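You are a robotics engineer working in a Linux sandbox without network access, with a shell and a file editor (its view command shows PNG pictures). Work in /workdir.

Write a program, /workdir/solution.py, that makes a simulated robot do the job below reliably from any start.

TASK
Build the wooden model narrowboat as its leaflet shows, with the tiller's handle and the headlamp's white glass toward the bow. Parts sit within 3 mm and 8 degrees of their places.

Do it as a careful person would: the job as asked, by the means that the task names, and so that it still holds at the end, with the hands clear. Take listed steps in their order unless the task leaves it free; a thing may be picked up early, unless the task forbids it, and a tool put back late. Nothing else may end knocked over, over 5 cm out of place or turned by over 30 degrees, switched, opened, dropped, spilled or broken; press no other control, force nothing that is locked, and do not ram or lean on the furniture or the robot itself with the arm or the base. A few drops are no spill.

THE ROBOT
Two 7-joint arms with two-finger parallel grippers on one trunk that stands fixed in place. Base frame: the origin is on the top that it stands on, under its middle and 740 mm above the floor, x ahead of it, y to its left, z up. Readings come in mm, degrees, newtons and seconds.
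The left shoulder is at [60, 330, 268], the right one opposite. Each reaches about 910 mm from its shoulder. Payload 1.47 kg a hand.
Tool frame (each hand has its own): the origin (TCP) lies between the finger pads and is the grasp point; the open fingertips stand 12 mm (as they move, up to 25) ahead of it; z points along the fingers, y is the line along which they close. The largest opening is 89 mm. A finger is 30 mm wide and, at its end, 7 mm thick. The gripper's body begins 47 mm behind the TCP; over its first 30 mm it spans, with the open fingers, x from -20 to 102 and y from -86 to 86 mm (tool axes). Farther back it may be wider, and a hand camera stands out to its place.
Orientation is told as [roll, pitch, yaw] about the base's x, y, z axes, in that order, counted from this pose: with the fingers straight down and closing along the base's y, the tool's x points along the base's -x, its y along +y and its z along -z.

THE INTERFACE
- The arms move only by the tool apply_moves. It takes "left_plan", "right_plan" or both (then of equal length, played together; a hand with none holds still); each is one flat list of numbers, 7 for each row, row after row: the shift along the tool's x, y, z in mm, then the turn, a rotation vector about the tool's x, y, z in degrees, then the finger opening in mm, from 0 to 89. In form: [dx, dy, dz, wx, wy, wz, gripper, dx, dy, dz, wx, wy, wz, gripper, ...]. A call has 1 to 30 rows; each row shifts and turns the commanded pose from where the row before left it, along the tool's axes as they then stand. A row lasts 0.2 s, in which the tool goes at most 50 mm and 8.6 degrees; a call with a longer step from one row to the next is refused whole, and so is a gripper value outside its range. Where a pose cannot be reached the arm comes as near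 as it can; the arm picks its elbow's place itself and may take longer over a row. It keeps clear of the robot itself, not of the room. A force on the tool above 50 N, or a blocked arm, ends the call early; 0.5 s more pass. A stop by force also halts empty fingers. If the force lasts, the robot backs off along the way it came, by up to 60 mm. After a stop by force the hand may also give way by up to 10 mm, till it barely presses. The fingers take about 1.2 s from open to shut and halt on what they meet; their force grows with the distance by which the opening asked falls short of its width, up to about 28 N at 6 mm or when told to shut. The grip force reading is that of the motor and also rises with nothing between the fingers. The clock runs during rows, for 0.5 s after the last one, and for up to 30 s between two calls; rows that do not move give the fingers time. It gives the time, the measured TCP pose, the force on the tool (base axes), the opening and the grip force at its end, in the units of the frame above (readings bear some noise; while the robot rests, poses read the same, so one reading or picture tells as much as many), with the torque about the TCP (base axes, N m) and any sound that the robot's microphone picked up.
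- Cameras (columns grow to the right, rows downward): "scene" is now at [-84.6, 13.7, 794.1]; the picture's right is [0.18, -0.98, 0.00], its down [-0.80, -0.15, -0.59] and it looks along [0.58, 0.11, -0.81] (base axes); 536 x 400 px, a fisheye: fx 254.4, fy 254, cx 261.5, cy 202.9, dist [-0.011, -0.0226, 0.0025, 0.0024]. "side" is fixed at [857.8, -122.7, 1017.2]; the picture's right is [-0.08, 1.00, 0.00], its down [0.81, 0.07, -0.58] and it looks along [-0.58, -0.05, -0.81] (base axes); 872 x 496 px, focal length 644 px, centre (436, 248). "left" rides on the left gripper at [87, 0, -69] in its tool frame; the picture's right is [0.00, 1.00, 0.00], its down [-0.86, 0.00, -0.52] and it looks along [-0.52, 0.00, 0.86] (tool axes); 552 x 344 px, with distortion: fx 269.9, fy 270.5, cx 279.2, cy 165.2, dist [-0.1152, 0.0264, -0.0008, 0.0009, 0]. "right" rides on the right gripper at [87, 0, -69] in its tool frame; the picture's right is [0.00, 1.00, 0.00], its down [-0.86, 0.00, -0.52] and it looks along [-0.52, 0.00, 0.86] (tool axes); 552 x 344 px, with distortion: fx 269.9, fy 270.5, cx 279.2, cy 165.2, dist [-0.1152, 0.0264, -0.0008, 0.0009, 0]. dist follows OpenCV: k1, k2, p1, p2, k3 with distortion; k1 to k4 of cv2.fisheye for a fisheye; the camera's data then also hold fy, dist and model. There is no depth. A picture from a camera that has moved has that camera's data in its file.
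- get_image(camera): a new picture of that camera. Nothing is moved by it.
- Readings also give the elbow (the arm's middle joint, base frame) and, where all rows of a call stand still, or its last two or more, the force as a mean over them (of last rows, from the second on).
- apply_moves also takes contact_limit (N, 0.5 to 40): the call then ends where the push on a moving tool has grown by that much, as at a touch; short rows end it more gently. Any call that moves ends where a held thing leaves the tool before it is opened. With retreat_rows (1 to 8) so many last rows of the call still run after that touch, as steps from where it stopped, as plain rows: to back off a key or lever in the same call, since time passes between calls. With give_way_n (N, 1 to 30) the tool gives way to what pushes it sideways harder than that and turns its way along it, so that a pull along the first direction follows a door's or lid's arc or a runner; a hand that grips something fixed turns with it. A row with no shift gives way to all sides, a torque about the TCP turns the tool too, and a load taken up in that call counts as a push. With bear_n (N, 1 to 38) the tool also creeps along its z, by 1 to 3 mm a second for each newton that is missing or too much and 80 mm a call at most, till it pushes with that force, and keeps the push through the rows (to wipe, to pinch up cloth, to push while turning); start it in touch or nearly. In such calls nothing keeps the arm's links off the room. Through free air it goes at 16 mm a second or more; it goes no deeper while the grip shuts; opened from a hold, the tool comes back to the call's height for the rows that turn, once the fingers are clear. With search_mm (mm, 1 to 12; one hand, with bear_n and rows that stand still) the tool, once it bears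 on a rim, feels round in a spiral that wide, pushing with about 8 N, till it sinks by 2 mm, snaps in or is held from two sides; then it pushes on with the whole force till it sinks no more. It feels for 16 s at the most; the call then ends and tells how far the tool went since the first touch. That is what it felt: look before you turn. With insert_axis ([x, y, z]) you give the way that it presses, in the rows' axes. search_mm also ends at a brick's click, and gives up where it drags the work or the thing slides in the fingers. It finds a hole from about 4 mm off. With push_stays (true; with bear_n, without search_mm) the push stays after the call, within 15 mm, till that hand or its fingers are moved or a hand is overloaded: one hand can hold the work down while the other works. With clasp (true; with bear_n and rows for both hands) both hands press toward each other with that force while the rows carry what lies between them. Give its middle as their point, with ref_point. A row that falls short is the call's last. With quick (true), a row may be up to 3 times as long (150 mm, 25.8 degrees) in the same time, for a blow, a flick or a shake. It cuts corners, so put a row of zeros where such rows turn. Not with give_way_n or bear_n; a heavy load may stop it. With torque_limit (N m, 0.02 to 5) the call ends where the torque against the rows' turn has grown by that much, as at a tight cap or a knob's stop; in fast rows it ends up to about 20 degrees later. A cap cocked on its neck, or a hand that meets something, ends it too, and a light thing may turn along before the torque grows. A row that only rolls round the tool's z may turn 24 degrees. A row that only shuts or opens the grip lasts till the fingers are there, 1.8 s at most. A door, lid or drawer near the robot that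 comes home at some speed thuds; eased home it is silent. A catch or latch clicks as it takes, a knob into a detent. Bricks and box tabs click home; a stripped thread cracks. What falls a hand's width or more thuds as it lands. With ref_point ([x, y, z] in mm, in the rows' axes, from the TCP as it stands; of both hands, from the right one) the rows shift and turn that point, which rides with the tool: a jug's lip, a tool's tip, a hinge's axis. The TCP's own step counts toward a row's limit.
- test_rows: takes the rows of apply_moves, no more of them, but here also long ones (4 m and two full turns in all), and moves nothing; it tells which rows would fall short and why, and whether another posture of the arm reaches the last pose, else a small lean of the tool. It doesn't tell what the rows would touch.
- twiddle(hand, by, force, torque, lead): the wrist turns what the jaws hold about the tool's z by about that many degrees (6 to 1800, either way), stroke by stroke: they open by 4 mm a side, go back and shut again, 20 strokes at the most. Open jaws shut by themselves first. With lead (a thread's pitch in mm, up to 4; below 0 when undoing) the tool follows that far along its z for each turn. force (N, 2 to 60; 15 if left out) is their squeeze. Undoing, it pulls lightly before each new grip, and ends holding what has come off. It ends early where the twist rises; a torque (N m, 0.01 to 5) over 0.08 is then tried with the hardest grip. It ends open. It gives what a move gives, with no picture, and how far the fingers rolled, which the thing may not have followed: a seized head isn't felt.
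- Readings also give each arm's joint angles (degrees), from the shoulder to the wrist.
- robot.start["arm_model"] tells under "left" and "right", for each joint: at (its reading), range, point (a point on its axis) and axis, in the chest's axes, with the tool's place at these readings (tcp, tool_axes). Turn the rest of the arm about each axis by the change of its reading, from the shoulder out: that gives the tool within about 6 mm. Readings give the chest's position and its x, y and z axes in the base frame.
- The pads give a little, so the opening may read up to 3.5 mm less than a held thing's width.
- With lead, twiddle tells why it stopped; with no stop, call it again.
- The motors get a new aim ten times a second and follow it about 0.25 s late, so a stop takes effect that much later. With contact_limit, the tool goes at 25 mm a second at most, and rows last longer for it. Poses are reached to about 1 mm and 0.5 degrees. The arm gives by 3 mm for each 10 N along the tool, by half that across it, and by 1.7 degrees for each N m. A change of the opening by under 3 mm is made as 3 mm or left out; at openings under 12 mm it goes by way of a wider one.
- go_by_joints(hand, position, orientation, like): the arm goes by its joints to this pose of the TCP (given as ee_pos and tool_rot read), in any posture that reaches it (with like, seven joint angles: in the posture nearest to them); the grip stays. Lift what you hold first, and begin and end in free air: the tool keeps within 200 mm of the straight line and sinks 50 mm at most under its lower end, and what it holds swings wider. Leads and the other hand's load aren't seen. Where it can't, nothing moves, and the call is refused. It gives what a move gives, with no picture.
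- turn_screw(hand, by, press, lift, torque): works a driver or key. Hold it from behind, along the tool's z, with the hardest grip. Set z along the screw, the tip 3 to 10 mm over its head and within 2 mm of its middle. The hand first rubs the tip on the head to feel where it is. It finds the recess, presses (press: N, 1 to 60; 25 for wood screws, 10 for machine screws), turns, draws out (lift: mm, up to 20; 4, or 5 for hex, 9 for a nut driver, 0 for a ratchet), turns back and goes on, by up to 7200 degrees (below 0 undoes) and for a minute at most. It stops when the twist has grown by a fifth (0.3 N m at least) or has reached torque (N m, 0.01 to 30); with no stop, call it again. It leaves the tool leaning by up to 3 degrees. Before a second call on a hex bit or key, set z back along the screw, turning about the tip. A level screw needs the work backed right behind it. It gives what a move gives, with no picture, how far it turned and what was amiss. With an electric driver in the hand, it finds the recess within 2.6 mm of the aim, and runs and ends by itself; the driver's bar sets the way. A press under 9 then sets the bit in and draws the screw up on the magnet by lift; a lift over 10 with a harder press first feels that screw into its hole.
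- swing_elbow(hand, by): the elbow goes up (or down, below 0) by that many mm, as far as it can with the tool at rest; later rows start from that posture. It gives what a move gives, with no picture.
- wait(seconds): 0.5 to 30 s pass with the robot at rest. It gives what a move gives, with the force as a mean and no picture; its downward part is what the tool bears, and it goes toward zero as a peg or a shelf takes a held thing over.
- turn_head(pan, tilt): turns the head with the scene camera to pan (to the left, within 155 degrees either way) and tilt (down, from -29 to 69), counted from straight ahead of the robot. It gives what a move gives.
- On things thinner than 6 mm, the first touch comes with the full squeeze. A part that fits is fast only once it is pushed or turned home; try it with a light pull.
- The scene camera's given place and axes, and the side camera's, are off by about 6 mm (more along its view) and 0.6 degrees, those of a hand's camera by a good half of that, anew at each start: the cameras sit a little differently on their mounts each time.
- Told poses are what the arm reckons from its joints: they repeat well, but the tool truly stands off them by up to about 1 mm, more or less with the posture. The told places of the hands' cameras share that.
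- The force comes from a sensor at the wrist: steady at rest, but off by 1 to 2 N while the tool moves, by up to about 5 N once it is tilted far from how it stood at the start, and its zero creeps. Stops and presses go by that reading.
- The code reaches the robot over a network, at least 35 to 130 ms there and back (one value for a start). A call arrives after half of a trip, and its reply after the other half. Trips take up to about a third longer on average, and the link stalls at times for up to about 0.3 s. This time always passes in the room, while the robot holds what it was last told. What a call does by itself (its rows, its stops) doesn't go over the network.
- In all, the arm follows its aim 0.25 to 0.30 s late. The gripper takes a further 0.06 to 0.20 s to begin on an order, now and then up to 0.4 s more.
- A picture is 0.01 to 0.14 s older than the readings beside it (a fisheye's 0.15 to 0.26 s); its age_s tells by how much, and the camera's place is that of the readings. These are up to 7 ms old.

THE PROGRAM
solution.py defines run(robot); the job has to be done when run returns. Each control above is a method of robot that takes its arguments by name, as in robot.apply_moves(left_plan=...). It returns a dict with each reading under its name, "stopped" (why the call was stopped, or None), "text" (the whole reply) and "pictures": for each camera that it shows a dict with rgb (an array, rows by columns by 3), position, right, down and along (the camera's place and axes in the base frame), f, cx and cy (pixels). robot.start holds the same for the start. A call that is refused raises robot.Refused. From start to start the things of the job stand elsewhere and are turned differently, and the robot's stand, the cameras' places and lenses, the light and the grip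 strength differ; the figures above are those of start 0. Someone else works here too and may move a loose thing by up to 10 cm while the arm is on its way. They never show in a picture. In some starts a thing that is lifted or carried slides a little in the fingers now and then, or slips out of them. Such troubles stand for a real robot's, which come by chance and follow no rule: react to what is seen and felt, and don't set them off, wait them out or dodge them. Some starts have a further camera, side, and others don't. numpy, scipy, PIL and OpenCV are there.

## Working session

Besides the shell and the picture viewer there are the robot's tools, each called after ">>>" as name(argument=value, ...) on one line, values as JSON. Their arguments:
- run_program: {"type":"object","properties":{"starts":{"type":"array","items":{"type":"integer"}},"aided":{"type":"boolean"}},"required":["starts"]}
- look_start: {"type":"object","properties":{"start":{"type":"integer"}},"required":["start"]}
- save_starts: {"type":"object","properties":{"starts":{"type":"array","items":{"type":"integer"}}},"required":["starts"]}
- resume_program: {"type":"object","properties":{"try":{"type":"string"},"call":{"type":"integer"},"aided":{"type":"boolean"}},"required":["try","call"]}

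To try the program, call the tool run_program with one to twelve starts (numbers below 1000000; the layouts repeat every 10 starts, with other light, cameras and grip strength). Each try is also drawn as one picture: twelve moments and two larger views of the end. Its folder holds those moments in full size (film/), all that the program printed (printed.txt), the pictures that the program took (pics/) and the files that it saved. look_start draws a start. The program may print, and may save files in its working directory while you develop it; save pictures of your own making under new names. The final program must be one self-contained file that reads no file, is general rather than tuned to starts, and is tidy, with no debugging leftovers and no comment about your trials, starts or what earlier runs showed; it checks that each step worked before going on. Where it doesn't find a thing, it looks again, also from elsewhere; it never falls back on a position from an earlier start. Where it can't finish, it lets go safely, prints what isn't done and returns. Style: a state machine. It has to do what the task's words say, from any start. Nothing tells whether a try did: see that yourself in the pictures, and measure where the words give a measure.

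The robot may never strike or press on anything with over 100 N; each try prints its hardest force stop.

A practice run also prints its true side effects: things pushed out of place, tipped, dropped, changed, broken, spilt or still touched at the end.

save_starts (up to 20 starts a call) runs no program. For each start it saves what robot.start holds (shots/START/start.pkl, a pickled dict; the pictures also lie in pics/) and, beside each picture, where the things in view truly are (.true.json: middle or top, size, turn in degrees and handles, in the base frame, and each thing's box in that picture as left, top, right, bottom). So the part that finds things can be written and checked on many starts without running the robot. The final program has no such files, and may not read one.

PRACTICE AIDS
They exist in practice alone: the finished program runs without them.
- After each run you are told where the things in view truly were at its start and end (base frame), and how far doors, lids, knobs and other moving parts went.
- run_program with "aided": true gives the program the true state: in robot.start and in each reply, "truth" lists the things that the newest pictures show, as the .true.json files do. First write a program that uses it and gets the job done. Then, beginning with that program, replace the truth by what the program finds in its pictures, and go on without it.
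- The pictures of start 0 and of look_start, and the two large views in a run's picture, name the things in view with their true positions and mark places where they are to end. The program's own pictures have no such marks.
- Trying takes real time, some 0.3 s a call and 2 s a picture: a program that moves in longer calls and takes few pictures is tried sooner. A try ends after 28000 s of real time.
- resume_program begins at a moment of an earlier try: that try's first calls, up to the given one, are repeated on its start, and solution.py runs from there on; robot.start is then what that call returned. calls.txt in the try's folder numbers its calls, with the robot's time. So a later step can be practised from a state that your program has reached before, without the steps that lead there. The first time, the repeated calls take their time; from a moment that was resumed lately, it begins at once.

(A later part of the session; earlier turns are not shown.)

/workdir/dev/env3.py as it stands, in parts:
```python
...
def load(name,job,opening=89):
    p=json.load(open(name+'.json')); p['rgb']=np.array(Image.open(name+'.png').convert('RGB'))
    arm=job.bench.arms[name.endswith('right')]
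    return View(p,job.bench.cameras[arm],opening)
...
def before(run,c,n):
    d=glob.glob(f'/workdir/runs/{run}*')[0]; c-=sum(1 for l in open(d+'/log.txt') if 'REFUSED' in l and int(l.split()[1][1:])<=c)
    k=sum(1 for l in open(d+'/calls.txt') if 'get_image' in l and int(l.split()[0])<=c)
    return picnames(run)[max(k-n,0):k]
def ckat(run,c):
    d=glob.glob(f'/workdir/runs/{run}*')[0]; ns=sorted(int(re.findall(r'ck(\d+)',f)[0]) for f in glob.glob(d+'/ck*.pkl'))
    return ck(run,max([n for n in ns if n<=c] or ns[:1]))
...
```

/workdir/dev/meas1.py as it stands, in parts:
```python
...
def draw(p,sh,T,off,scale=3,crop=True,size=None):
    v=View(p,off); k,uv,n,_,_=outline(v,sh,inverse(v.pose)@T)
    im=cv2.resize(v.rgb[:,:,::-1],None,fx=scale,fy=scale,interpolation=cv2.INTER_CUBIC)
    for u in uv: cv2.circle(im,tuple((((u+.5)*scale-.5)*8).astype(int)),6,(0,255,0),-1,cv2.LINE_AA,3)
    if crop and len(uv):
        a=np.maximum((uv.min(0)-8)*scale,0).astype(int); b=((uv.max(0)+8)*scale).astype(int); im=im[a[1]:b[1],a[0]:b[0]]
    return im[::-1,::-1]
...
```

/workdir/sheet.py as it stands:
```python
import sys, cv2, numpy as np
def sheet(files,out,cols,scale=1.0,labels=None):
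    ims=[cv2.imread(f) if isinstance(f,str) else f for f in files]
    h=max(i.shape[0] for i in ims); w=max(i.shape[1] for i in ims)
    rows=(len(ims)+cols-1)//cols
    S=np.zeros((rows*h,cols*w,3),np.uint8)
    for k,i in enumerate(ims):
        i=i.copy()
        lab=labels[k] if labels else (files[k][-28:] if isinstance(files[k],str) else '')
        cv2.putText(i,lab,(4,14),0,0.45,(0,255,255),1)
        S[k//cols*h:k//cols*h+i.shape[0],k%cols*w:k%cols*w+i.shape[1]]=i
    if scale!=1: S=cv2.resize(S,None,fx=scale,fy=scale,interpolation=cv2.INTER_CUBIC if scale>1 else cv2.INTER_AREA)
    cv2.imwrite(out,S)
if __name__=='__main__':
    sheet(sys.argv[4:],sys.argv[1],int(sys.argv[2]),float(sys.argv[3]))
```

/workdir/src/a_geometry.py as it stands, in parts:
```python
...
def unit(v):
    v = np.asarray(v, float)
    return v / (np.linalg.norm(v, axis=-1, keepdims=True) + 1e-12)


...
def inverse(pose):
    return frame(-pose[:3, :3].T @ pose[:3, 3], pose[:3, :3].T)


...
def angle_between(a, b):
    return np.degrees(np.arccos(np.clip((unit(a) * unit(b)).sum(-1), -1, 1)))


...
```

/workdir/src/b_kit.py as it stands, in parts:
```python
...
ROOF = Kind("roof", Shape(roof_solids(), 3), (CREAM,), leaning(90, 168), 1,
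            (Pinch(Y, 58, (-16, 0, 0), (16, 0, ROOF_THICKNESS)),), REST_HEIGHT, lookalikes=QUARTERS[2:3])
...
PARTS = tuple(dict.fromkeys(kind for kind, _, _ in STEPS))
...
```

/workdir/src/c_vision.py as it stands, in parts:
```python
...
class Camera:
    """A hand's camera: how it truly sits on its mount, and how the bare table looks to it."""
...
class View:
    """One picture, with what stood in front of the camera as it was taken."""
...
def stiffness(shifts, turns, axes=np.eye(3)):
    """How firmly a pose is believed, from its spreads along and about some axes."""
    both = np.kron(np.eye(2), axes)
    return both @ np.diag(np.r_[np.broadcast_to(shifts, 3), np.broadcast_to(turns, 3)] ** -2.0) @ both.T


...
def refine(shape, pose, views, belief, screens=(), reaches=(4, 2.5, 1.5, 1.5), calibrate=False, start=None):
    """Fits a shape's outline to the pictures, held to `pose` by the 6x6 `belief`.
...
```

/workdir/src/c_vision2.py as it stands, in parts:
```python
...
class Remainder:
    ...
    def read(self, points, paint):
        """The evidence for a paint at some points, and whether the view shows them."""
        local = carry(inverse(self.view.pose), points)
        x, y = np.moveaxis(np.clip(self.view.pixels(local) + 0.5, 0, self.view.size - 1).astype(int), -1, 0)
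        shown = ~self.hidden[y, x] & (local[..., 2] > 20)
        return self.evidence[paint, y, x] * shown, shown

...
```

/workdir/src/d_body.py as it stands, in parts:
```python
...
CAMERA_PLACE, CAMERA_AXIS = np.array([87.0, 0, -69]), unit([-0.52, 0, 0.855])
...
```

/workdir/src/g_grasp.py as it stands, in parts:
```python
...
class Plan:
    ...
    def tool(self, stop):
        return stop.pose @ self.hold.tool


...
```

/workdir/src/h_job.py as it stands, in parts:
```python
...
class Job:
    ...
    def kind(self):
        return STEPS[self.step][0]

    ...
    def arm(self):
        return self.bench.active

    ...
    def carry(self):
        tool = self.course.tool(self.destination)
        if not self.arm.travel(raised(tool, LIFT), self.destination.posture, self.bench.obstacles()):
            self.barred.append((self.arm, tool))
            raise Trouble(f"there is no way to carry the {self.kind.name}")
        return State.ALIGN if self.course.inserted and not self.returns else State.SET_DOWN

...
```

View /workdir/runs/021_start65/film.png

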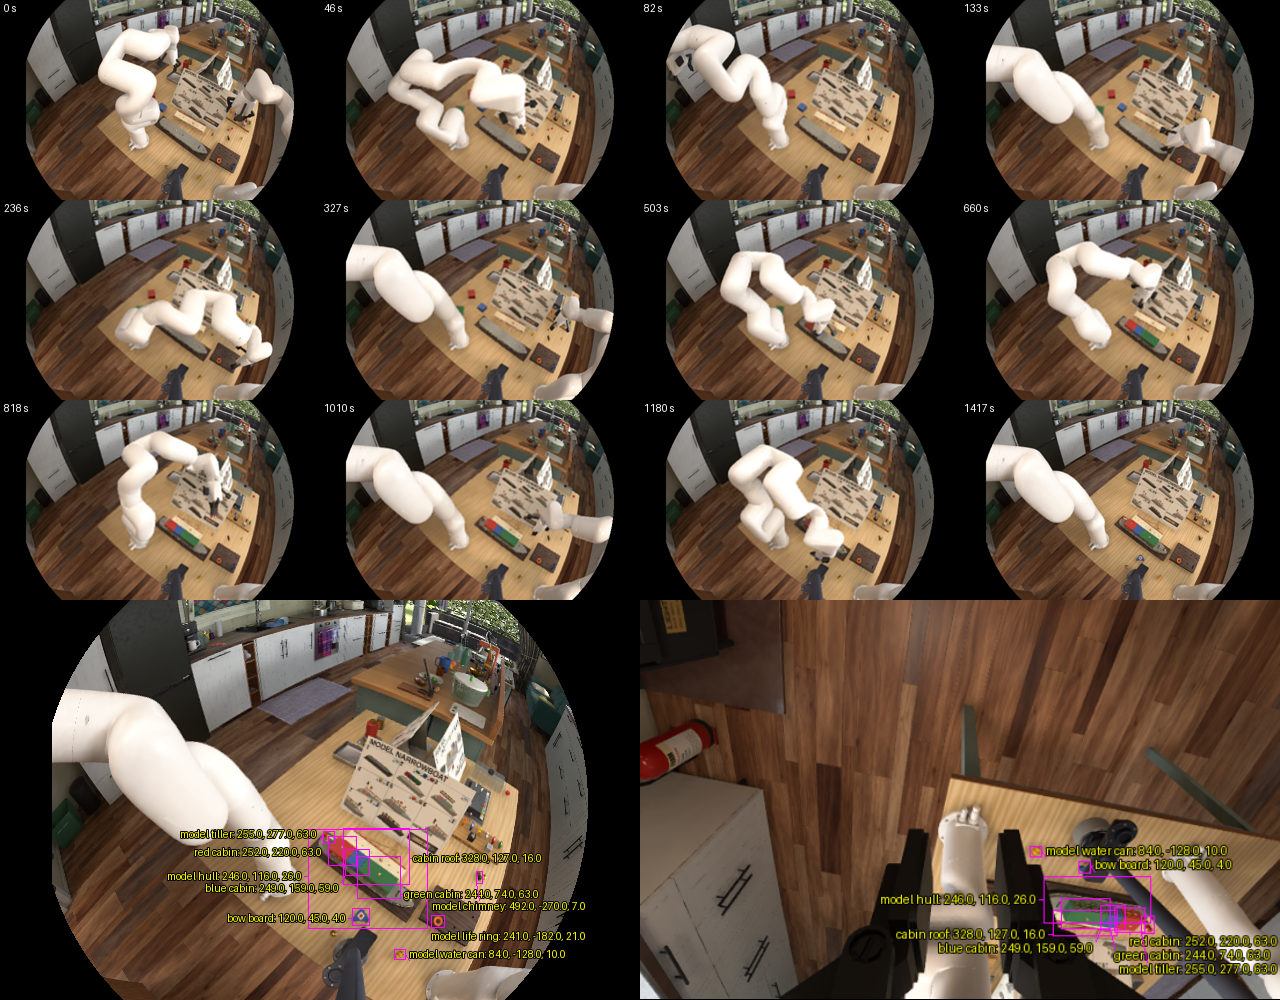

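```bash
cd /workdir && for d in runs/0{15,16,17,18,19,20,21}_*; do echo $d slips $(grep -c "TROUBLE.*left the tool" $d/log.txt 2>/dev/null) carries $(grep -c "== CARRY" $d/log.txt 2>/dev/null); done; grep -h "true-held" runs/02*/log.txt | awk '{gsub(/[\[\]]/,""); if ($4*$4+$5*$5+$6*$6>6) print}' | cut -c1-150; ls runs/021_start65 | grep -v ck | tr '\n' ' ' | cut -c1-1500; ls runs/021_start65/pics | sed -n 1,400p | tr '\n' ' ' | cut -c1-300; cat dev/env3.py dev/ov.py
```

```text
runs/015_start20 slips 0 carries 11
runs/016_start31 slips 1 carries 36
runs/016_start32 slips 0 carries 10
runs/017_* slips carries
runs/018_* slips carries
runs/019_start41 slips 0 carries 10
runs/019_start42 slips 0 carries 12
runs/020_start43 slips 0 carries 13
runs/020_start51 slips 2 carries 14
runs/020_start52 slips 0 carries 15
runs/021_start60 slips 0 carries 16
runs/021_start64 slips 0 carries 14
runs/021_start65 slips 5 carries 20
runs/021_start66 slips 0 carries 13
  599 c479   true-held -0.62 1.95 -1.38 tool -0.90 0.93 2.09 tilt 1 0.33 yaw -36.00 -44.86
  590 c401   true-held -1.83 -1.20 -1.41 tool -1.87 1.14 1.41 tilt 92 93.55 yaw 101.00 -179.71
  789 c586   true-held -1.02 0.74 -2.56 tool 0.73 -0.99 2.57 tilt 1 2.15 yaw -91.00 -90.57
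  425 c331   true-held -1.88 1.47 -1.72 tool -1.05 0.24 2.73 tilt 2 1.71 yaw -24.00 -32.21
  430 c335   true-held -1.53 1.85 -1.79 tool -1.01 0.74 2.73 tilt 1 0.11 yaw -24.00 -32.12
  532 c412   true-held -0.55 0.07 -5.04 tool -2.06 -0.09 4.63 tilt 1 1.07 yaw -122.00 -16.60
  536 c416   true-held 1.49 0.08 -4.57 tool -3.51 0.50 3.24 tilt 1 0.10 yaw -122.00 -16.60
  559 c426   true-held -1.03 0.90 -3.69 tool -0.93 0.57 3.78 tilt 1 0.05 yaw -123.00 -17.04
  563 c430   true-held 0.00 0.36 -3.06 tool -1.56 0.33 2.63 tilt 0 0.06 yaw -123.00 -17.06
  573 c438   true-held -0.15 -0.08 -3.58 tool -1.79 -0.13 3.10 tilt 0 0.04 yaw -123.00 -17.06
  577 c442   true-held 0.48 0.10 -3.32 tool -2.12 0.22 2.59 tilt 0 0.38 yaw -123.00 -17.06
  592 c454   true-held 0.02 -0.21 -3.12 tool -1.75 0.04 2.59 tilt 2 1.74 yaw 162.00 -92.29
  738 c559   true-held -2.44 -1.68 -4.62 tool 0.26 -0.16 5.48 tilt 95 90.50 yaw 122.00 122.00
  831 c636   true-held 0.39 2.99 -0.21 tool 1.06 -2.83 -0.09 tilt 1 0.21 yaw -78.00 -77.13
  474 c416   true-held -0.74 -0.81 -2.23 tool -0.78 -0.77 2.23 tilt 91 91.13 yaw -173.00 -76.89
  833 c693   true-held 0.30 1.97 -1.76 tool -0.56 0.29 2.58 tilt 1 0.51 yaw -90.00 89.75
  837 c697   true-held -0.46 1.85 -1.55 tool -0.42 -0.48 2.38 tilt 0 0.13 yaw -90.00 89.76
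  587 c479   true-held -1.25 -6.05 -3.65 tool -3.65 0.92 6.11 tilt 2 0.26 yaw -3.00 -3.10
  591 c483   true-held -0.77 -4.78 -3.82 tool -3.82 0.52 4.81 tilt 2 0.09 yaw -3.00 -2.82
calls.txt film film.png log.txt o001_sight.jpg o002_sight.jpg o003_sight.jpg o004_sight.jpg o005_held.jpg o006_held.jpg o007_boat.jpg o008_held.jpg o009_boat.jpg o010_boat.jpg o011_examine.jpg o012_sight.jpg o013_sight.jpg o014_held.jpg o015_boat.jpg o016_held.jpg o017_boat.jpg o018_boat.jpg o019_examine.jpg o020_sight.jpg o021_sight.jpg o022_sight.jpg o023_sight.jpg o024_sight.jpg o025_held.jpg o026_held.jpg o027_boat.jpg o028_held.jpg o029_boat.jpg o030_boat.jpg o031_examine.jpg o032_sight.jpg o033_sight.jpg o034_sight.jpg o035_sight.jpg o036_held.jpg o037_sight.jpg o038_sight.jpg o039_held.jpg o040_boat.jpg o041_held.jpg o042_boat.jpg o043_examine.jpg o044_sight.jpg o045_sight.jpg o046_held.jpg o047_boat.jpg o048_held.jpg o049_boat.jpg o050_sight.jpg o051_sight.jpg o052_held.jpg o053_boat.jpg o054_held.jpg o055_boat.jpg o056_boat.jpg o057_examine.jpg o058_sight.jpg o059_sight.jpg o060_sight.jpg o061_sight.jpg o062_held.jpg o063_examine.jpg o064_sight.jpg o065_sight.jpg o066_held.jpg o067_examine.jpg o068_sight.jpg o069_sight.jpg o070_held.jpg o071_examine.jpg o072_sight.jpg o073_sight.jpg o074_held.jpg o075_examine.jpg o076_sight.jpg o077_sight.jpg o078_held.jpg o079_examine.jpg o080_sight.jpg o081_sight.jpg o082_held.jpg o083_examine.jpg o084_sight.jpg o085_sight.jpg o086_held.jpg o087_examine.jpg o088_sight.jpg o089_sight.jpg o090_held.jpg o091_examine.jpg o092_sight.jpg o093_sight.jpg o094_held.jpg o095_examine.jpg o096_boat.jpg o097_examine.jpg o098_boat.jpg o099_exami
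000_left.json 000_left.png 000_right.json 000_right.png 000_scene.json 000_scene.png 000_side.json 000_side.png 016_left.json 016_left.png 024_left.json 024_left.png 029_left.json 029_left.png 035_left.json 035_left.png 039_left.json 039_left.png 046_left.json 046_left.png 049_left.json 049_left.png
exec(open('/workdir/dev/env.py').read())
import json,types,re
from PIL import Image
class Rb:
    Refused=Exception
def ck(run,n=None):
    d=glob.glob(f'/workdir/runs/{run}*')[0]
    if n is None: n=min(int(re.findall(r'ck(\d+)',f)[0]) for f in glob.glob(d+'/ck*.pkl'))
    K={k.name:k for k in PARTS+FIXTURES}
    class U(pickle.Unpickler):
        def persistent_load(s,p): return Rb() if p[0]=='robot' else K[p[1]] if p[0]=='kind' else State[p[1]] if p[0]=='state' else globals()[p[1]]
    return U(open(f'{d}/ck{n}.pkl','rb')).load()[0]
def LOG(*a): pass
SHOW=LOG
def picnames(run):
    return sorted((f[:-4] for f in glob.glob(f'/workdir/runs/{run}*/pics/*.png') if re.search(r'_(left|right).png',f) and '/000_' not in f and os.path.exists(f[:-4]+'.json')),key=lambda n:int(os.path.basename(n).split("_")[0]))
def load(name,job,opening=89):
    p=json.load(open(name+'.json')); p['rgb']=np.array(Image.open(name+'.png').convert('RGB'))
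    arm=job.bench.arms[name.endswith('right')]
    return View(p,job.bench.cameras[arm],opening)
def truth(layout):
    T=[]
    for f in glob.glob(f'/workdir/shots/{layout}/pics/*.true.json')+glob.glob(f'/workdir/shots/{10+layout}/pics/*.true.json'):
        for t in json.load(open(f))['things']:
            t.pop('box',None)
            if t not in T: T.append(t)
    return T
def before(run,c,n):
    d=glob.glob(f'/workdir/runs/{run}*')[0]; c-=sum(1 for l in open(d+'/log.txt') if 'REFUSED' in l and int(l.split()[1][1:])<=c)
    k=sum(1 for l in open(d+'/calls.txt') if 'get_image' in l and int(l.split()[0])<=c)
    return picnames(run)[max(k-n,0):k]
def ckat(run,c):
    d=glob.glob(f'/workdir/runs/{run}*')[0]; ns=sorted(int(re.findall(r'ck(\d+)',f)[0]) for f in glob.glob(d+'/ck*.pkl'))
    return ck(run,max([n for n in ns if n<=c] or ns[:1]))
def show(V,things,pad=45,scale=4):
    ims=[]
    for v in V:
        im=draw(v,[(t.kind.shape,t.pose) for t in things],scale,False)[::-1,::-1]; c=v.pixels(carry(inverse(v.pose),things[0].centre)); a=np.clip(c-pad,0,v.size-2*pad).astype(int)*scale
        ims.append(im[a[1]:a[1]+2*pad*scale,a[0]:a[0]+2*pad*scale][::-1,::-1])
    return np.hstack(ims)
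"""ov.py RUN n n n ... -> v/a.png ; CROP=x0,y0,x1,y1 (in 3x px) W=cols"""
import sys,glob,cv2,os,numpy as np
d=glob.glob(f'/workdir/runs/{sys.argv[1]}*')[0]; ims=[]
x0,y0,x1,y1=map(int,os.environ.get('CROP','0,0,1656,1032').split(',')); cols=int(os.environ.get('W',2))
for n in sys.argv[2:]:
    f=glob.glob(f'{d}/o{int(n):03d}_*')[0]; im=cv2.imread(f)[y0:y1,x0:x1]; s=min(1,1500/cols/im.shape[1])
    im=cv2.resize(im,None,fx=s,fy=s,interpolation=cv2.INTER_AREA); cv2.putText(im,os.path.basename(f)[1:-4],(4,16),0,.55,(0,255,255),2); ims.append(im)
ims+=[0*ims[0]]*(-len(ims)%cols)
cv2.imwrite('/workdir/v/a.png',np.vstack([np.hstack(ims[k:k+cols]) for k in range(0,len(ims),cols)]))
```

```bash
cd /workdir && grep -n -B3 -A40 "PLAN life ring" runs/021_start60/log.txt | cut -c1-210 | head -120
```

```text
253-  504 c394 check [-0.59 0.00 0.60] (0.72 3.09)
254-  504 c394 == CHOOSE water can t=672
255-  504 c394 == CHOOSE water can t=672
256:  505 c394 == PLAN life ring t=672
257-  513 c394 plan life ring@[176.70 -457.20 5.10]t1m0.82 right 76.34 seat 33 30.00 30.14
258-  513 c394 == APPROACH life ring t=672
259-  520 c399 == GRASP life ring t=687
260-  521 c401 sight 0.93 [176.59 -457.10 5.68] (1.20 0.42)
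261-  521 c401   shown o056
262-  524 c405 sight 0.69 [176.78 -457.26 5.93] (0.35 1.06)
263-  524 c405   shown o057
264-  525 c406 shut 32.00 33 [-0.40 -1.00 0.40]
265-  527 c407 == CARRY life ring t=696
266-  531 c410 == ALIGN life ring t=701
267-  532 c412   true-held [-0.55 0.07 -5.04] tool [-2.06 -0.09 4.63] tilt 1 1.07 yaw -122.00 -16.60
268-  532 c412 held 0.61 [0.99 -0.44 1.24] [0.07 0.97 -0.08]
269-  532 c412   shown o058
270-  532 c412 boat 0.86 422 <210.16 -69.87 -0.28 | 0.06 -0.01 -76.62>
271-  532 c412   shown o059
272-  536 c416   true-held [1.49 0.08 -4.57] tool [-3.51 0.50 3.24] tilt 1 0.10 yaw -122.00 -16.60
273-  536 c416 held 0.43 [-0.24 -0.43 -0.31] [-0.20 -1.31 -0.24]
274-  536 c416   shown o060
275-  536 c416 boat 0.85 864 <210.50 -69.87 -0.04 | 0.15 -0.05 -76.60>
276-  536 c416   shown o061
277-  536 c416 == INSERT life ring t=706
278-  539 c418 after settle [0.33 -0.60 10.93] 0.12
279-  542 c419   stopped apply_moves stopped in row 9 (right hand): the force on the tool changed by as much as was asked; the commanded pose now lies on the row's line, as far along as the tool got
280-  542 c419 descended [-0.02 -0.20 4.53] [-0.80 0.30 0.70]
281-  545 c420   stopped apply_moves stopped in row 5 (right hand): the force on the tool changed by as much as was asked; the commanded pose now lies on the row's line, as far along as the tool got
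282-  545 c420 pushed [-0.17 0.04 4.43] [-0.10 0.30 0.80]
283-  554 c421   stopped apply_moves stopped in row 3 (right hand): it sank and bears again, or is held from two sides; the commanded pose is now the measured one
284-  554 c421   text right joints allow a turn about the tool's z of: [320.0, -30.0] / the right tool went since the first touch: [0.6, -3.8, -0.5] / stopped in row 3 (right hand): it sank and bears again, or 
285-  554 c421 searched [3.23 -0.04 3.83] [-1.10 0.10 1.00]
286-  556 c422   stopped apply_moves stopped in row 5 (right hand): the force on the tool changed by as much as was asked; the commanded pose now lies on the row's line, as far along as the tool got
287-  556 c422 pushed [3.11 0.10 3.43] [-0.50 0.40 0.00]
288-  557 c424 == ALIGN life ring t=723
289-  559 c426   true-held [-1.03 0.90 -3.69] tool [-0.93 0.57 3.78] tilt 1 0.05 yaw -123.00 -17.04
290-  559 c426 held 0.73 [0.75 -0.44 0.94] [0.27 -1.21 0.16]
291-  559 c426   shown o062
292-  559 c426 boat 0.88 415 <210.10 -72.37 -0.12 | 0.02 0.03 -77.15>
293-  560 c426   shown o063
294-  563 c430   true-held [0.00 0.36 -3.06] tool [-1.56 0.33 2.63] tilt 0 0.06 yaw -123.00 -17.06
295-  563 c430 held 0.67 [0.70 -0.40 0.86] [0.13 -0.65 0.20]
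296-  563 c430   shown o064
--
333-  598 c460   shown o071
334-  598 c460 check [358.90 -117.34 -81.52] (386.57 3.65)
335-  598 c460 == CHOOSE life ring t=769
336:  598 c460 == PLAN life ring t=769
337-  606 c460 plan life ring@[177.40 -456.50 7.40]t4m0.00 right 75.97 seat 33 30.00 29.96
338-  606 c460 == APPROACH life ring t=769
339-  609 c462 == GRASP life ring t=778
340-  610 c464 sight 0.96 [177.68 -457.03 7.08] (0.66 0.36)
341-  610 c464   shown o072
342-  614 c468 sight 0.78 [177.70 -457.07 6.06] (1.02 0.72)
343-  614 c468   shown o073
344-  614 c469 shut 32.40 33 [-0.40 -0.40 0.10]
345-  616 c470 == CARRY life ring t=788
346-  620 c473 == ALIGN life ring t=792
347-  622 c475   true-held [0.44 -0.33 -1.55] tool [-1.22 -0.19 1.08] tilt 0 0.99 yaw -126.00 162.90
348-  622 c475 held 0.95 [0.10 -0.37 0.12] [-0.02 -0.49 0.05]
349-  622 c475   shown o074
350-  622 c475 boat 0.85 422 <209.90 -72.39 -0.11 | 0.06 -0.02 -77.16>
351-  622 c475   shown o075
352-  626 c479   true-held [0.49 0.79 -1.40] tool [-0.93 0.90 1.08] tilt 1 0.17 yaw -126.00 162.90
353-  626 c479 held 0.81 [0.04 -0.29 0.07] [-0.18 -0.18 0.17]
354-  626 c479   shown o076
355-  627 c479 boat 0.82 872 <210.24 -72.47 -0.05 | 0.16 -0.06 -77.16>
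356-  627 c479   shown o077
357-  627 c479 == INSERT life ring t=798
358-  629 c481 after settle [-0.32 0.67 10.66] 0.46
359-  632 c482   stopped apply_moves stopped in row 11 (right hand): the force on the tool changed by as much as was asked; the commanded pose now lies on the row's line, as far along as the tool got
360-  632 c482 descended [-0.02 0.57 0.46] [-0.10 -0.20 0.50]
361-  632 c482 == RELEASE life ring t=803
362-  633 c484 == CHECK life ring t=806
363-  635 c486 boat 0.86 537 <210.01 -72.22 -0.10 | 0.01 -0.00 -77.11>
364-  635 c486   shown o078
365-  635 c486 examine life ring 1 0.92 (0.41 3.87)
366-  635 c486   shown o079
367-  635 c486 check [0.05 0.66 0.52] (0.60 4.42)
368-  635 c486 == CHOOSE life ring t=807
369-  635 c486 == CHOOSE life ring t=807
370-  635 c486 == PLAN vent t=807
371-  641 c486 plan vent@[374.50 -241.20 11.50]t1m0.89 right 44.47 seat 20 0.00 0.01
372-  641 c486 == APPROACH vent t=807
373-  647 c489 == GRASP vent t=819
374-  648 c491 sight 0.91 [374.83 -241.32 11.56] (0.43 0.36)
375-  648 c491   shown o080
376-  651 c495 sight 0.81 [375.03 -240.89 12.44] (1.00 0.32)
```

```bash
cd /workdir && cat dev/env.py | head -20; cat > dev/h1.py <<'EOF'
"""dataset of held pictures -> dev/held.pkl"""
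exec(open('/workdir/dev/env3.py').read())
D=[]
for d in sorted(glob.glob('/workdir/runs/02[0-9]_*')):
    run=os.path.basename(d); L=open(d+'/log.txt').read().splitlines(); prev=np.zeros(3)
    for i,l in enumerate(L):
        if '== CARRY' in l: prev=np.zeros(3)
        if ' held ' in l and 'true-held' in L[i-1] and 'TROUBLE' not in l and 'stopped' not in l:
            c=int(l.split()[1][1:]); v=[np.array(x.split(),float) for x in re.findall(r'\[([^\]]*)\]',l)]; t=[np.array(x.split(),float) for x in re.findall(r'\[([^\]]*)\]',L[i-1])]
            st=[x for x in L[:i] if '== ' in x][-1]
            if 'ALIGN' in st:
                j=ckat(run,c); g0=-j.course.tool(j.course.take)[2,:3]
                D.append(dict(run=run,c=c,kind=j.kind.name,pic=before(run,c,1)[0],taken=j.taken,true=prev+t[1],old=v[0],opening=j.arm.opening,cam=j.bench.cameras[j.arm].__dict__,g0=g0))
            prev=v[0]
pickle.dump(D,open('/workdir/dev/held.pkl','wb')); print(len(D))
EOF
python dev/h1.py
```

```text
import sys,pickle,time,glob; sys.path[:0]=['/workdir','/workdir/dev']
import os; os.environ['OPENBLAS_NUM_THREADS']='1'
for f in sorted(glob.glob('/workdir/src/*.py')): exec(compile(open(f).read(),f,'exec'))
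from sheet import sheet
np.set_printoptions(suppress=True,linewidth=170,precision=2)
def survey(st):
    S=pickle.load(open(glob.glob(f'/workdir/runs/00[78]_start{st}/survey.pkl')[0],'rb')); start=pickle.load(open(f'/workdir/shots/{st}/start.pkl','rb'))
    C={h:Camera(start['pictures'][h],tool_pose(start[h+'_ee_pos'],start[h+'_tool_rot'])) for h in HANDS}; truth=[]
    for s in S:
        s['view']=View(s['pic'],C[s['hand']],89)
        for t in s['truth']:
            if t not in truth: truth.append(t)
    return S,C,truth,start
def draw(v,items,scale=3,crop=True,screens=(),pad=10):
    im=cv2.resize(np.clip(v.colours,0,255).astype('u1')[:,:,::-1],None,fx=scale,fy=scale,interpolation=cv2.INTER_CUBIC); U=[]
    for sh,T in items:
        uv=outline(v,sh,T,screens,2)[1]; U.append(uv)
        for u in uv: cv2.circle(im,tuple((((u+.5)*scale-.5)*8).astype(int)),6,(0,255,0),-1,cv2.LINE_AA,3)
    uv=np.vstack(U) if U else []
    if crop and len(uv):
187
```

```bash
cd /workdir && cat > dev/h2.py <<'EOF'
exec(open('/workdir/dev/env3.py').read())
D=pickle.load(open('/workdir/dev/held.pkl','rb')); K={k.name:k for k in PARTS}
def view_of(d):
    p=json.load(open(d['pic']+'.json')); p['rgb']=np.array(Image.open(d['pic']+'.png').convert('RGB'))
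    cam=Camera.__new__(Camera); cam.__dict__.update(d['cam']); return View(p,cam,d['opening'])
if __name__=='__main__':
  sight=unit(-CAMERA_PLACE); across=np.cross(Y,sight); R=collections.defaultdict(list)
  for d in D:
    v=view_of(d); k=K[d['kind']]; b=v.tool@d['taken']; ax=v.tool[:3,:3]
    f=refine(k.shape,b,[v],stiffness((5,1,5),(.5,2,.5),ax),(),(4,3,2,1.5,1.5,1.5))
    e=carry(inverse(v.tool)@f.pose,k.shape.centre)-carry(d['taken'],k.shape.centre); s=unit(carry(d['taken'],k.shape.centre)-CAMERA_PLACE); a=np.cross(Y,s)
    g1=-v.tool[2,:3]
    R[k.name].append(f"{d['run'][-2:]}:{angle_between(d['g0'],g1):.0f} {e@s:+.1f}/{e@a:+.1f}({d['true']@s:+.1f}/{d['true']@a:+.1f})")
  for k,r in R.items(): print(k,' | '.join(r))
EOF
time python dev/h2.py
```

```text
red cabin 43:0 -0.0/-0.0(+1.1/+0.9) | 43:0 +0.0/-0.0(+1.3/+1.6) | 43:0 +0.1/+0.0(+1.2/+1.3) | 51:0 -0.1/-0.1(+0.3/+0.7) | 51:0 -0.1/-0.0(+0.1/+0.5) | 51:1 -0.2/-0.0(+0.6/+0.9) | 52:0 +0.4/-0.2(+0.1/+0.5) | 52:0 +0.3/-0.2(+0.1/+0.7) | 52:1 +0.3/-0.2(-0.3/+0.9) | 60:0 +0.2/-0.1(+0.2/+0.6) | 60:0 +0.1/-0.1(-0.2/+0.3) | 60:0 +0.1/-0.1(+0.6/+0.3) | 64:0 +0.2/-0.1(-0.9/+0.3) | 64:0 +0.2/-0.1(-0.4/+0.2) | 64:0 +0.2/-0.1(-0.5/+0.8) | 65:0 +0.1/-0.1(+0.1/+0.7) | 65:0 +0.1/-0.1(+0.1/+1.0) | 65:0 -0.0/-0.1(-0.5/+0.6) | 66:0 -0.0/-0.0(+0.8/+0.3) | 66:0 -0.1/+0.0(+0.6/+0.2) | 66:0 -0.1/+0.0(+0.3/-0.0)
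blue cabin 43:0 +0.0/-0.2(-0.3/+1.3) | 43:1 -0.1/-0.1(-0.4/+1.5) | 51:0 +0.2/-0.1(+0.3/+0.1) | 51:1 -0.2/+0.1(+0.3/+0.1) | 52:0 +0.1/-0.3(-0.5/+0.4) | 52:1 -0.0/-0.3(-0.1/+0.5) | 60:0 -0.5/-0.2(-1.4/-0.2) | 60:0 -0.9/-0.1(-1.0/+0.1) | 64:0 +0.3/-0.1(-0.2/-0.1) | 64:1 -0.2/+0.1(-0.4/-0.3) | 65:0 -0.1/-0.1(-0.6/+1.1) | 65:1 -0.4/-0.0(-0.5/+0.6) | 66:0 +0.3/-0.1(+0.6/+0.5) | 66:1 +0.0/+0.0(+0.6/+1.0)
green cabin 43:0 -0.0/-0.1(-0.6/+1.0) | 43:0 +0.0/-0.0(+0.2/+0.6) | 43:0 -0.0/-0.1(+0.0/+1.4) | 51:0 +0.3/-0.7(+1.1/+0.3) | 51:0 -0.0/-0.4(+0.8/+0.5) | 51:0 +0.0/-0.5(+0.3/+0.0) | 52:0 -0.1/-0.1(+0.5/+1.0) | 52:0 +0.0/-0.0(+0.1/+1.0) | 52:0 -0.1/-0.1(-0.0/+0.5) | 60:0 +0.2/+0.1(+0.2/-0.1) | 60:0 +0.1/+0.1(-0.1/+0.8) | 60:0 +0.2/+0.1(-0.2/+0.7) | 64:0 -0.1/-0.1(+0.8/+0.3) | 64:0 +0.0/+0.0(-0.2/+1.0) | 64:0 -0.1/-0.2(-0.1/+0.8) | 65:0 +0.0/-0.1(-0.9/+0.7) | 65:0 +0.1/-0.1(-0.5/+0.4) | 65:0 +0.1/-0.1(+0.1/+0.5) | 66:0 +0.1/-0.0(+0.2/+0.9) | 66:0 +0.2/-0.0(+0.8/+1.1) | 66:0 +0.1/-0.0(+0.3/+0.3)
roof 43:0 -0.7/+0.5(+0.3/+0.4) | 43:0 -0.6/+0.5(+0.1/+0.4) | 43:1 -0.8/+0.5(+0.5/+0.6) | 51:0 -0.1/+0.0(+0.7/-0.4) | 51:0 -0.1/+0.0(+1.5/-0.0) | 51:0 +0.0/-0.0(+1.1/-0.5) | 52:0 -0.3/-0.0(+0.2/+0.6) | 52:0 -0.4/+0.0(+0.0/+1.0) | 52:0 -0.2/-0.0(+0.3/+0.3) | 60:0 -0.1/+0.1(+0.9/-0.5) | 60:0 -0.2/+0.2(+1.1/-0.6) | 60:0 -0.2/+0.2(+0.8/-0.2) | 64:0 -0.0/-0.0(+1.4/+0.1) | 64:0 -0.1/+0.0(+0.7/-0.1) | 64:0 +0.0/+0.0(+0.8/+0.4) | 65:0 -0.3/+0.0(-0.3/+0.1) | 66:0 -0.0/+0.0(+1.2/+0.4) | 66:0 -0.0/+0.0(+0.5/+0.0) | 66:0 -0.1/+0.0(+1.2/+0.3)
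chimney 43:90 -1.3/-0.3(+1.3/+1.1) | 43:89 -1.3/-0.3(+1.1/+0.9) | 51:90 -1.2/-0.2(+2.0/+0.5) | 51:88 +0.0/-0.3(+1.9/+0.5) | 52:90 +0.1/+0.1(+1.0/+0.8) | 52:88 -0.2/+0.0(+0.9/+0.9) | 60:90 -0.8/+0.4(+2.7/+1.2) | 60:87 -0.8/+0.3(+2.7/+1.5) | 64:90 -0.3/-0.4(+1.1/+0.8) | 64:90 -1.1/+0.0(+1.4/+0.8) | 66:90 -1.4/-0.2(+2.2/+0.5) | 66:89 -1.2/-0.4(+1.8/+0.8)
water can 43:92 -1.5/-0.4(+2.2/+0.0) | 43:91 -1.3/-0.2(+2.1/+0.7) | 51:91 -1.9/-0.7(+1.7/+0.4) | 51:90 -1.4/-0.4(+2.2/+0.2) | 52:91 -1.2/-0.2(+0.6/+0.2) | 52:90 -1.6/-0.2(+1.0/-0.4) | 60:92 -2.9/-0.3(+0.8/+0.7) | 60:90 -1.4/-0.1(+1.2/+0.6) | 64:92 -2.9/-0.4(+1.2/+0.4) | 64:90 -4.2/-0.4(+0.9/+1.0) | 66:91 -1.4/-0.3(+2.1/+0.7) | 66:91 -2.1/-0.1(+1.0/+0.6)
life ring 43:0 +1.5/-0.0(+1.6/+0.8) | 43:0 +1.7/+0.0(+0.5/+0.6) | 51:0 +2.6/+0.1(+0.4/+0.6) | 51:2 +2.4/+0.1(+1.0/+0.5) | 52:0 +3.3/-0.1(+1.8/+0.6) | 52:1 +2.3/-0.1(+1.5/+0.4) | 60:0 +3.6/+1.7(+4.6/+2.0) | 60:0 +3.9/+1.7(+4.9/+1.6) | 60:3 +2.2/+1.3(+3.2/+1.8) | 60:3 +2.2/+1.3(+3.0/+2.1) | 60:2 +1.7/+1.3(+3.5/+2.2) | 60:2 +1.7/+1.3(+3.4/+1.7) | 60:0 +0.2/+0.1(+1.6/-0.0) | 60:1 +0.4/+0.1(+1.4/+0.3) | 64:0 +2.9/+0.0(+0.3/+0.0) | 64:1 +2.2/+0.2(+0.5/+0.8) | 66:50 +0.4/+0.4(+2.1/+0.8) | 66:48 +0.2/+0.3(+1.8/+1.3)
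vent 43:0 +0.4/-0.1(-0.0/+1.1) | 43:2 +0.3/-0.1(+0.9/+0.8) | 43:0 +0.3/-0.0(+0.4/+1.0) | 43:2 -0.0/+0.0(+0.4/+0.6) | 51:1 +1.5/-0.1(+0.6/+0.3) | 51:1 +0.9/-0.1(+0.1/+0.7) | 51:0 -0.0/-0.7(-0.9/+0.0) | 51:2 +0.1/-0.7(-1.5/+0.2) | 52:0 +1.0/-0.1(+0.6/-0.0) | 52:2 +7.2/-0.4(+0.7/+0.4) | 52:0 +0.5/+0.0(+0.2/+0.5) | 52:2 +6.6/-0.4(-0.2/+0.7) | 60:0 -0.0/-0.3(+1.1/-0.2) | 60:0 +0.6/-0.2(+1.3/-0.7) | 60:0 +0.3/-0.2(+0.9/+0.2) | 60:1 +5.0/+0.3(+0.4/+0.4) | 64:0 +1.5/-0.2(+0.1/+0.1) | 64:1 +1.5/-0.2(+0.5/-0.1) | 64:0 +2.8/-0.4(+0.6/-0.2) | 64:0 +1.8/-0.3(+0.1/+0.3) | 66:0 +0.6/-0.0(+0.8/+0.4) | 66:2 +0.7/-0.0(+0.4/+0.1) | 66:0 -0.3/-0.1(+0.4/+0.8) | 66:1 +6.6/-0.6(+0.5/-0.4)
tiller 43:90 -4.7/+0.1(+1.2/+0.1) | 43:90 -4.2/+0.1(+1.4/-0.3) | 43:0 -0.1/-0.1(+1.4/-0.0) | 43:2 -1.5/+0.3(+1.3/+0.4) | 51:90 -1.9/-0.2(+1.3/+0.9) | 51:90 +1.0/+0.2(+1.2/+0.5) | 52:90 +1.3/-0.4(+0.6/-0.2) | 52:89 -1.0/-0.3(+1.3/-0.6) | 52:1 -2.5/+0.1(+1.2/+2.4) | 52:1 -1.6/+0.2(+1.2/+1.9) | 60:90 +0.6/-0.1(+0.5/-0.7) | 60:90 +1.3/-0.1(+0.2/-0.4) | 64:90 +1.0/+0.0(-0.7/+0.7) | 64:90 +1.1/+0.1(-1.1/+0.3) | 65:90 +1.9/+1.1(+6.8/+1.6) | 65:90 +4.9/+0.9(+6.1/+1.7) | 65:0 -3.2/-0.6(+0.2/+0.7) | 65:0 -2.7/-0.6(+0.4/+1.0) | 66:90 +0.3/-0.1(-0.2/+0.5) | 66:89 +0.2/-0.1(-0.1/+1.2)
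headlamp 43:0 +0.2/-0.2(+0.3/+1.4) | 43:1 +0.3/-0.2(-0.1/+1.2) | 51:0 -0.9/-0.0(-1.2/+2.0) | 51:1 +0.0/-0.0(-1.0/+1.1) | 52:0 +1.3/-0.3(+0.3/-1.0) | 52:2 +2.0/-0.4(+0.8/-0.9) | 60:0 +1.8/-0.1(-0.7/+0.4) | 60:1 +1.9/-0.1(-0.8/+0.5) | 64:0 +1.2/-0.3(-1.0/+1.7) | 64:2 +1.4/-0.1(-1.5/+0.9) | 65:0 -0.8/-0.0(-0.1/+1.8) | 65:1 -0.5/+0.0(+0.7/+1.6) | 66:0 +0.3/-0.1(+2.0/-0.4) | 66:1 +0.8/-0.2(+2.2/-0.6)
bow board 43:0 +1.2/-0.3(+0.4/+1.5) | 43:2 +0.9/-0.3(+0.1/+0.8) | 51:0 +4.7/-0.7(+0.8/+0.8) | 51:2 -1.0/-0.4(+1.1/+0.7) | 52:0 +0.5/-0.3(+0.8/+0.2) | 52:2 +0.1/-0.4(+0.1/+0.1) | 60:0 +1.2/-0.4(+0.7/+1.0) | 60:1 +0.9/-0.4(+0.6/+0.1) | 64:1 +2.2/-0.1(+2.1/+1.6) | 64:0 +2.1/+0.0(+1.9/+1.5) | 66:0 +0.9/-0.4(+1.1/+0.2) | 66:2 +0.4/-0.5(+0.8/+0.0)
real	0m24.484s
user	0m22.783s
sys	0m1.633s
```

```bash
cd /workdir && for d in runs/02*; do awk -v r=${d#runs/} '/== INSERT/{k=$5" "$6} /descended/{z=$6; gsub(/\]/,"",z); if (z>1.8) print r,k,$0; else n++} /pushed|searched/{print r,k,$0} END{print r,n,"direct"}' $d/log.txt; done | cut -c1-130; grep -h descended runs/02*/log.txt | awk '{z=$6; gsub(/\]/,"",z); printf "%.1f ", z}'; python dev/ov.py 021_start65 39 41
```

```text
020_start43 blue cabin   433 c349 descended [-0.24 -0.07 6.78] [0.00 0.80 0.90]
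020_start43 blue cabin   434 c350 pushed [-0.38 -0.16 5.98] [-0.90 1.10 -0.10]
020_start43 blue cabin   443 c351 searched [0.47 -2.71 -0.33] [-2.60 1.10 1.70]
020_start43 vent t=930   701 c566 descended [0.41 -0.27 4.78] [-0.60 0.70 0.40]
020_start43 vent t=930   704 c567 pushed [0.61 0.43 4.38] [-1.00 0.30 0.10]
020_start43 vent t=930   717 c568 searched [-1.84 -3.73 -1.43] [-0.70 -0.50 0.70]
020_start43 tiller t=1001   760 c606 descended [-0.50 -1.04 5.83] [-2.40 -0.30 -0.80]
020_start43 tiller t=1001   762 c607 pushed [-0.36 -1.16 0.10] [-4.30 -3.50 11.10]
020_start43 tiller t=1051   799 c640 descended [0.65 0.17 6.47] [-0.40 -0.60 -0.10]
020_start43 tiller t=1051   802 c641 pushed [-0.11 0.10 6.57] [0.00 -0.80 0.30]
020_start43 tiller t=1051   807 c642 searched [1.10 -0.01 0.06] [-0.50 -0.70 0.90]
020_start43 bow board   939 c766 pushed [-0.27 0.24 0.53] [-0.30 0.00 0.50]
020_start43 9 direct
020_start51 water can   629 c432 pushed [0.38 -0.12 0.54] [0.10 0.20 0.50]
020_start51 headlamp t=1142   905 c645 descended [-0.29 -0.14 6.52] [-0.20 -0.10 0.10]
020_start51 headlamp t=1142   908 c646 pushed [-0.52 0.40 -0.49] [0.00 0.00 0.60]
020_start51 bow board   948 c675 pushed [-1.54 0.53 -0.01] [1.00 3.60 -0.90]
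020_start51 11 direct
020_start52 tiller t=1011   802 c593 pushed [-0.75 -0.16 0.96] [0.00 -0.10 0.40]
020_start52 bow board   869 c653 descended [-1.58 0.02 5.80] [0.40 2.90 -1.00]
020_start52 bow board   873 c654 pushed [-1.39 0.03 0.30] [-0.20 3.10 0.50]
020_start52 12 direct
021_start60 blue cabin   322 c239 descended [0.40 -0.24 6.83] [-0.70 0.80 0.80]
021_start60 blue cabin   325 c240 pushed [0.06 -0.30 0.13] [-0.90 0.30 1.30]
021_start60 life ring   542 c419 descended [-0.02 -0.20 4.53] [-0.80 0.30 0.70]
021_start60 life ring   545 c420 pushed [-0.17 0.04 4.43] [-0.10 0.30 0.80]
021_start60 life ring   554 c421 searched [3.23 -0.04 3.83] [-1.10 0.10 1.00]
021_start60 life ring   556 c422 pushed [3.11 0.10 3.43] [-0.50 0.40 0.00]
021_start60 life ring   567 c433 descended [-0.10 0.07 2.56] [-0.40 -0.10 0.50]
021_start60 life ring   570 c434 pushed [-0.17 0.19 2.36] [-0.20 -0.30 -0.10]
021_start60 life ring   580 c444 descended [0.14 0.36 2.42] [-0.30 -0.20 0.30]
021_start60 life ring   582 c445 pushed [-0.06 0.40 2.32] [-0.60 -0.50 0.70]
021_start60 headlamp t=1046   840 c639 pushed [1.09 -0.66 0.86] [-1.20 2.00 10.00]
021_start60 bow board   892 c675 pushed [-0.86 0.48 0.57] [0.00 -0.30 1.00]
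021_start60 11 direct
021_start64 tiller t=1030   741 c635 descended [-1.11 -0.95 6.36] [-0.10 0.00 0.20]
021_start64 tiller t=1030   744 c636 pushed [-0.96 -0.78 0.44] [-1.00 0.00 1.00]
021_start64 headlamp t=1068   776 c663 pushed [1.29 -0.31 0.60] [-3.60 3.60 11.30]
021_start64 bow board   841 c699 descended [0.12 0.38 7.21] [0.30 0.10 -0.30]
021_start64 bow board   845 c700 pushed [0.48 0.22 1.43] [0.60 -0.30 0.40]
021_start64 10 direct
021_start65 blue cabin   333 c290 descended [0.17 -0.41 6.70] [-0.70 0.60 0.90]
021_start65 blue cabin   336 c291 pushed [0.12 -0.55 -0.10] [-0.40 0.40 0.90]
021_start65 green cabin   426 c358 pushed [0.13 -0.62 0.21] [-0.30 0.70 1.90]
021_start65 tiller t=830   595 c486 descended [-0.43 -0.42 4.46] [-2.30 -4.70 -6.90]
021_start65 tiller t=830   597 c487 pushed [-0.42 -0.46 4.46] [-2.30 -4.60 -6.50]
021_start65 tiller t=830   616 c488 searched [-6.62 -0.86 1.84] [-2.80 -5.60 3.70]
021_start65 tiller t=830   619 c490 pushed [-5.79 -0.32 -2.64] [0.60 -7.80 -9.40]
021_start65 tiller t=949   690 c548 pushed [-1.48 0.09 0.57] [-1.30 -6.30 17.90]
021_start65 headlamp t=1024   743 c598 pushed [-0.77 0.41 0.42] [0.10 0.10 0.10]
021_start65 4 direct
021_start66 tiller t=849   674 c507 pushed [-0.44 -0.88 0.91] [-0.90 0.80 0.90]
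021_start66 headlamp t=901   710 c540 pushed [-0.38 0.66 1.32] [-0.30 0.60 0.50]
021_start66 bow board   748 c570 pushed [-0.85 0.26 0.78] [0.00 0.20 0.70]
021_start66 12 direct
-0.1 6.8 0.2 -0.0 -1.6 0.2 0.1 -0.1 4.8 5.8 6.5 0.2 1.0 -0.6 -0.4 -0.6 -0.2 -0.8 0.8 -0.6 -0.5 -1.5 0.3 6.5 1.0 0.1 0.0 -0.5 -0.2 -0.2 -0.2 -0.3 -0.6 -0.1 -0.9 1.1 -0.7 5.8 0.1 6.8 -0.1 0.2 0.4 -0.2 4.5 2.6 2.4 0.5 0.2 0.0 0.4 0.9 0.6 0.1 -0.0 0.0 0.0 -0.4 -0.8 -1.0 -0.1 -0.2 6.4 0.6 7.2 0.1 6.7 0.7 4.5 0.9 0.8 0.1 -0.2 0.2 0.1 -0.1 -0.3 0.5 -0.5 -0.1 1.0 1.4 0.8 
```

```bash
cd /workdir && cat > dev/h3.py <<'EOF'
exec(open('/workdir/dev/env3.py').read())
run='021_start65'; j=ckat(run,409); t=[t for t in j.bench.loose if t.kind is ROOF][0]
V=[load(n,j) for n in before(run,409,2)]
print(t.pose, j.bench.holders[0].corners)
cv2.imwrite('/workdir/v/a.png',np.hstack([cv2.resize(draw(v,[(t.kind.shape,t.pose)],2,False),None,fx=.7,fy=.7,interpolation=cv2.INTER_AREA) for v in V]))
EOF
python dev/h3.py; cat dev/p1.py dev/pp.sh; python - <<'EOF'
import json,glob
for f in glob.glob('/workdir/shots/5/pics/*scene.true.json'):
    for t in json.load(open(f))['things']:
        if 'roof' in t['name']: print(t)
EOF
```

```text
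"""offline planning: p1.py SEED LAYOUTS... (env JIG=mm moves parts at random, ONLY=kind)"""
exec(open('/workdir/dev/env2.py').read())
def LOG(*a):
    if os.environ.get('V'): print('   LOG',*a)
SHOW=LOG
class Refused(Exception): pass
def attach(B):
    B.robot.Refused=Refused; B.legs=0
    def put(arm,j):
        T=arm.chain.forward(j)[0][0]; r=arm.readings; h=arm.hand
        r[h+'_joint angles']=np.array(j); r[h+'_ee_pos']=T[:3,3]; r[h+'_tool_rot']=Rotation.from_matrix(T[:3,:3]@FINGERS_DOWN).as_euler('xyz',degrees=True); arm.aim=T
    def leg(arm,goal,posture): B.legs+=1; B.top=max(B.top,goal[2,3]); put(arm,posture)
    for a in B.arms:
        a._leg=lambda g,p,a=a: leg(a,g,p); a.put=lambda j,a=a: put(a,j)
        a.put(a.chain.solve(a.park_pose,PARK_JOINTS)[0][0])
def slide(arm,goal):
    for k in (1,2,3): arm.put(arm.chain.solve(between(arm.pose,goal,k/3),arm.joints,rounds=8)[0][0])
def do(B,th,step):
    kind=th.kind; t0=time.time(); p=Planner(B,th,B.seat(step),[]).plan(); tp=time.time()-t0
    if not p: return None,f"{kind.name[:4]} NONE{th.centre[:2].round().astype(int)}^{angle_between(th.pose[:3,2],Z):.0f} {tp:.0f}s"
    a=p.arm; txt=f"{kind.name[:4]}{'^%.0f'%angle_between(th.pose[:3,2],Z) if os.environ.get('DROP') else ''} {a.hand[0]}{p.cost:.0f} {angle_between((p.take.pose@p.hold.tool)[:3,2],-Z):.0f}/{angle_between((p.leave.pose@p.hold.tool)[:3,2],-Z):.0f}"+('' if p.inserted else f' DET{"R"*p.hold.pinch.rough}{p.leave.pose[:2,3].round().astype(int)}')
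    B.top=0
    try: B.use(a)
    except Trouble: txt+=' NOPARK'; a.mate.put(PARK_JOINTS); B.active=a
    a.readings[a.hand+'_opening']=p.take.opening; tool=p.take.pose@p.hold.tool
    if not a.travel(frame(p.take.way*STAND_OFF)@tool,p.take.posture,B.obstacles()): txt+=' NOAPPROACH'; a.put(p.take.posture)
    slide(a,tool); B.loose.remove(th); a.readings[a.hand+'_opening']=p.hold.pinch.width; a.load=carry(inverse(p.hold.tool),kind.shape.edge[::4]); slide(a,raised(tool,LIFT))
    B.legs=0; B.top=0; tool=p.leave.pose@p.hold.tool
    if not a.travel(raised(tool,LIFT),p.leave.posture,B.obstacles()): txt+=' NOCARRY'; a.put(p.leave.posture)
    if B.legs>5 or B.top>260: txt+=f' L{B.legs}z{B.top:.0f}'
    slide(a,tool); a.load=np.zeros((0,3)); a.readings[a.hand+'_opening']=p.leave.opening; slide(a,frame(p.leave.way*STAND_OFF)@tool)
    if time.time()-t0>4: txt+=f' {tp:.0f}+{time.time()-t0-tp:.0f}s'
    if difference(kind,p.leave.pose,B.seat(step))[1]>5 and p.inserted: txt+=' ASKEW'
    elif p.inserted: B.seated.add(step); B.place_boat(B.hull.pose); return True,txt
    th=Thing(kind,p.leave.pose); B.loose.append(th); return th,txt
def jiggle(B,th,rng,d):
    B.loose.remove(th)
    for _ in range(100):
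        P=th.kind.grounded(nudge(th.pose,np.r_[rng.uniform(-d,d,2)*.7,0,0,0,rng.uniform(0,360)],th.kind.shape.centre))
        if th.kind is BOW_BOARD: P=th.kind.grounded(P@turn(Y*90))
        if os.environ.get('DROP'): r=th.kind.stands[rng.integers(len(th.kind.stands))]; P=th.kind.grounded(flat(*P[:2,3],rng.uniform(0,360))@r)
        u=Thing(th.kind,P)
        if clearance(B.obstacles()+TRUNK,carry(P,th.kind.shape.edge),table=-np.inf).min()>8 and u.centre[0]>-20: break
    else: u=th
    B.loose.append(u); return u
if __name__=='__main__':
  for st in map(int,sys.argv[2:]):
    rng=np.random.default_rng(int(sys.argv[1])*100+st); B=world(10+st,rng); attach(B); out=[]
    for step,(kind,x,z) in enumerate(STEPS):
        th=next(t for t in B.loose if t.kind is kind)
        if os.environ.get('JIG'): th=jiggle(B,th,rng,float(os.environ['JIG']))
        for k in range(4):
            if kind.name[:3] not in os.environ.get('ONLY',kind.name): r=None; break
            r,txt=do(B,th,step); out.append(txt)
            if r in (None,True): break
            th=r
        if r is not True: B.loose.remove(th); B.seated.add(step); B.place_boat(B.hull.pose)
    print(st,'|'.join(out),flush=True)
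#!/bin/bash
# pp.sh SEED : offline planning on all layouts, two processes
cd /workdir; python dev/p1.py $1 0 1 2 3 4 > /tmp/a.txt 2>&1 &
python dev/p1.py $1 5 6 7 8 9 > /tmp/b.txt 2>&1; wait; cat /tmp/a.txt /tmp/b.txt
{'name': 'cabin roof', 'centre': [379.0, 137.0, 21.0], 'size': [245.0, 58.0, 17.0], 'yaw': -87.0, 'tilt': 0, 'foot_top_z': [12.0, 29.0], 'box': [190, 146, 259, 164]}
{'name': 'roof rest', 'centre': [379.0, 137.0, 6.0], 'size': [162.0, 60.0, 12.0], 'yaw': -87.0, 'tilt': 0, 'foot_top_z': [0.0, 12.0]}Traceback (most recent call last):
  File "/workdir/dev/h3.py", line 2, in <module>
    run='021_start65'; j=ckat(run,409); t=[t for t in j.bench.loose if t.kind is ROOF][0]
                                          ~~~~~~~~~~~~~~~~~~~~~~~~~~~~~~~~~~~~~~~~~~~~^^^
IndexError: list index out of range
```

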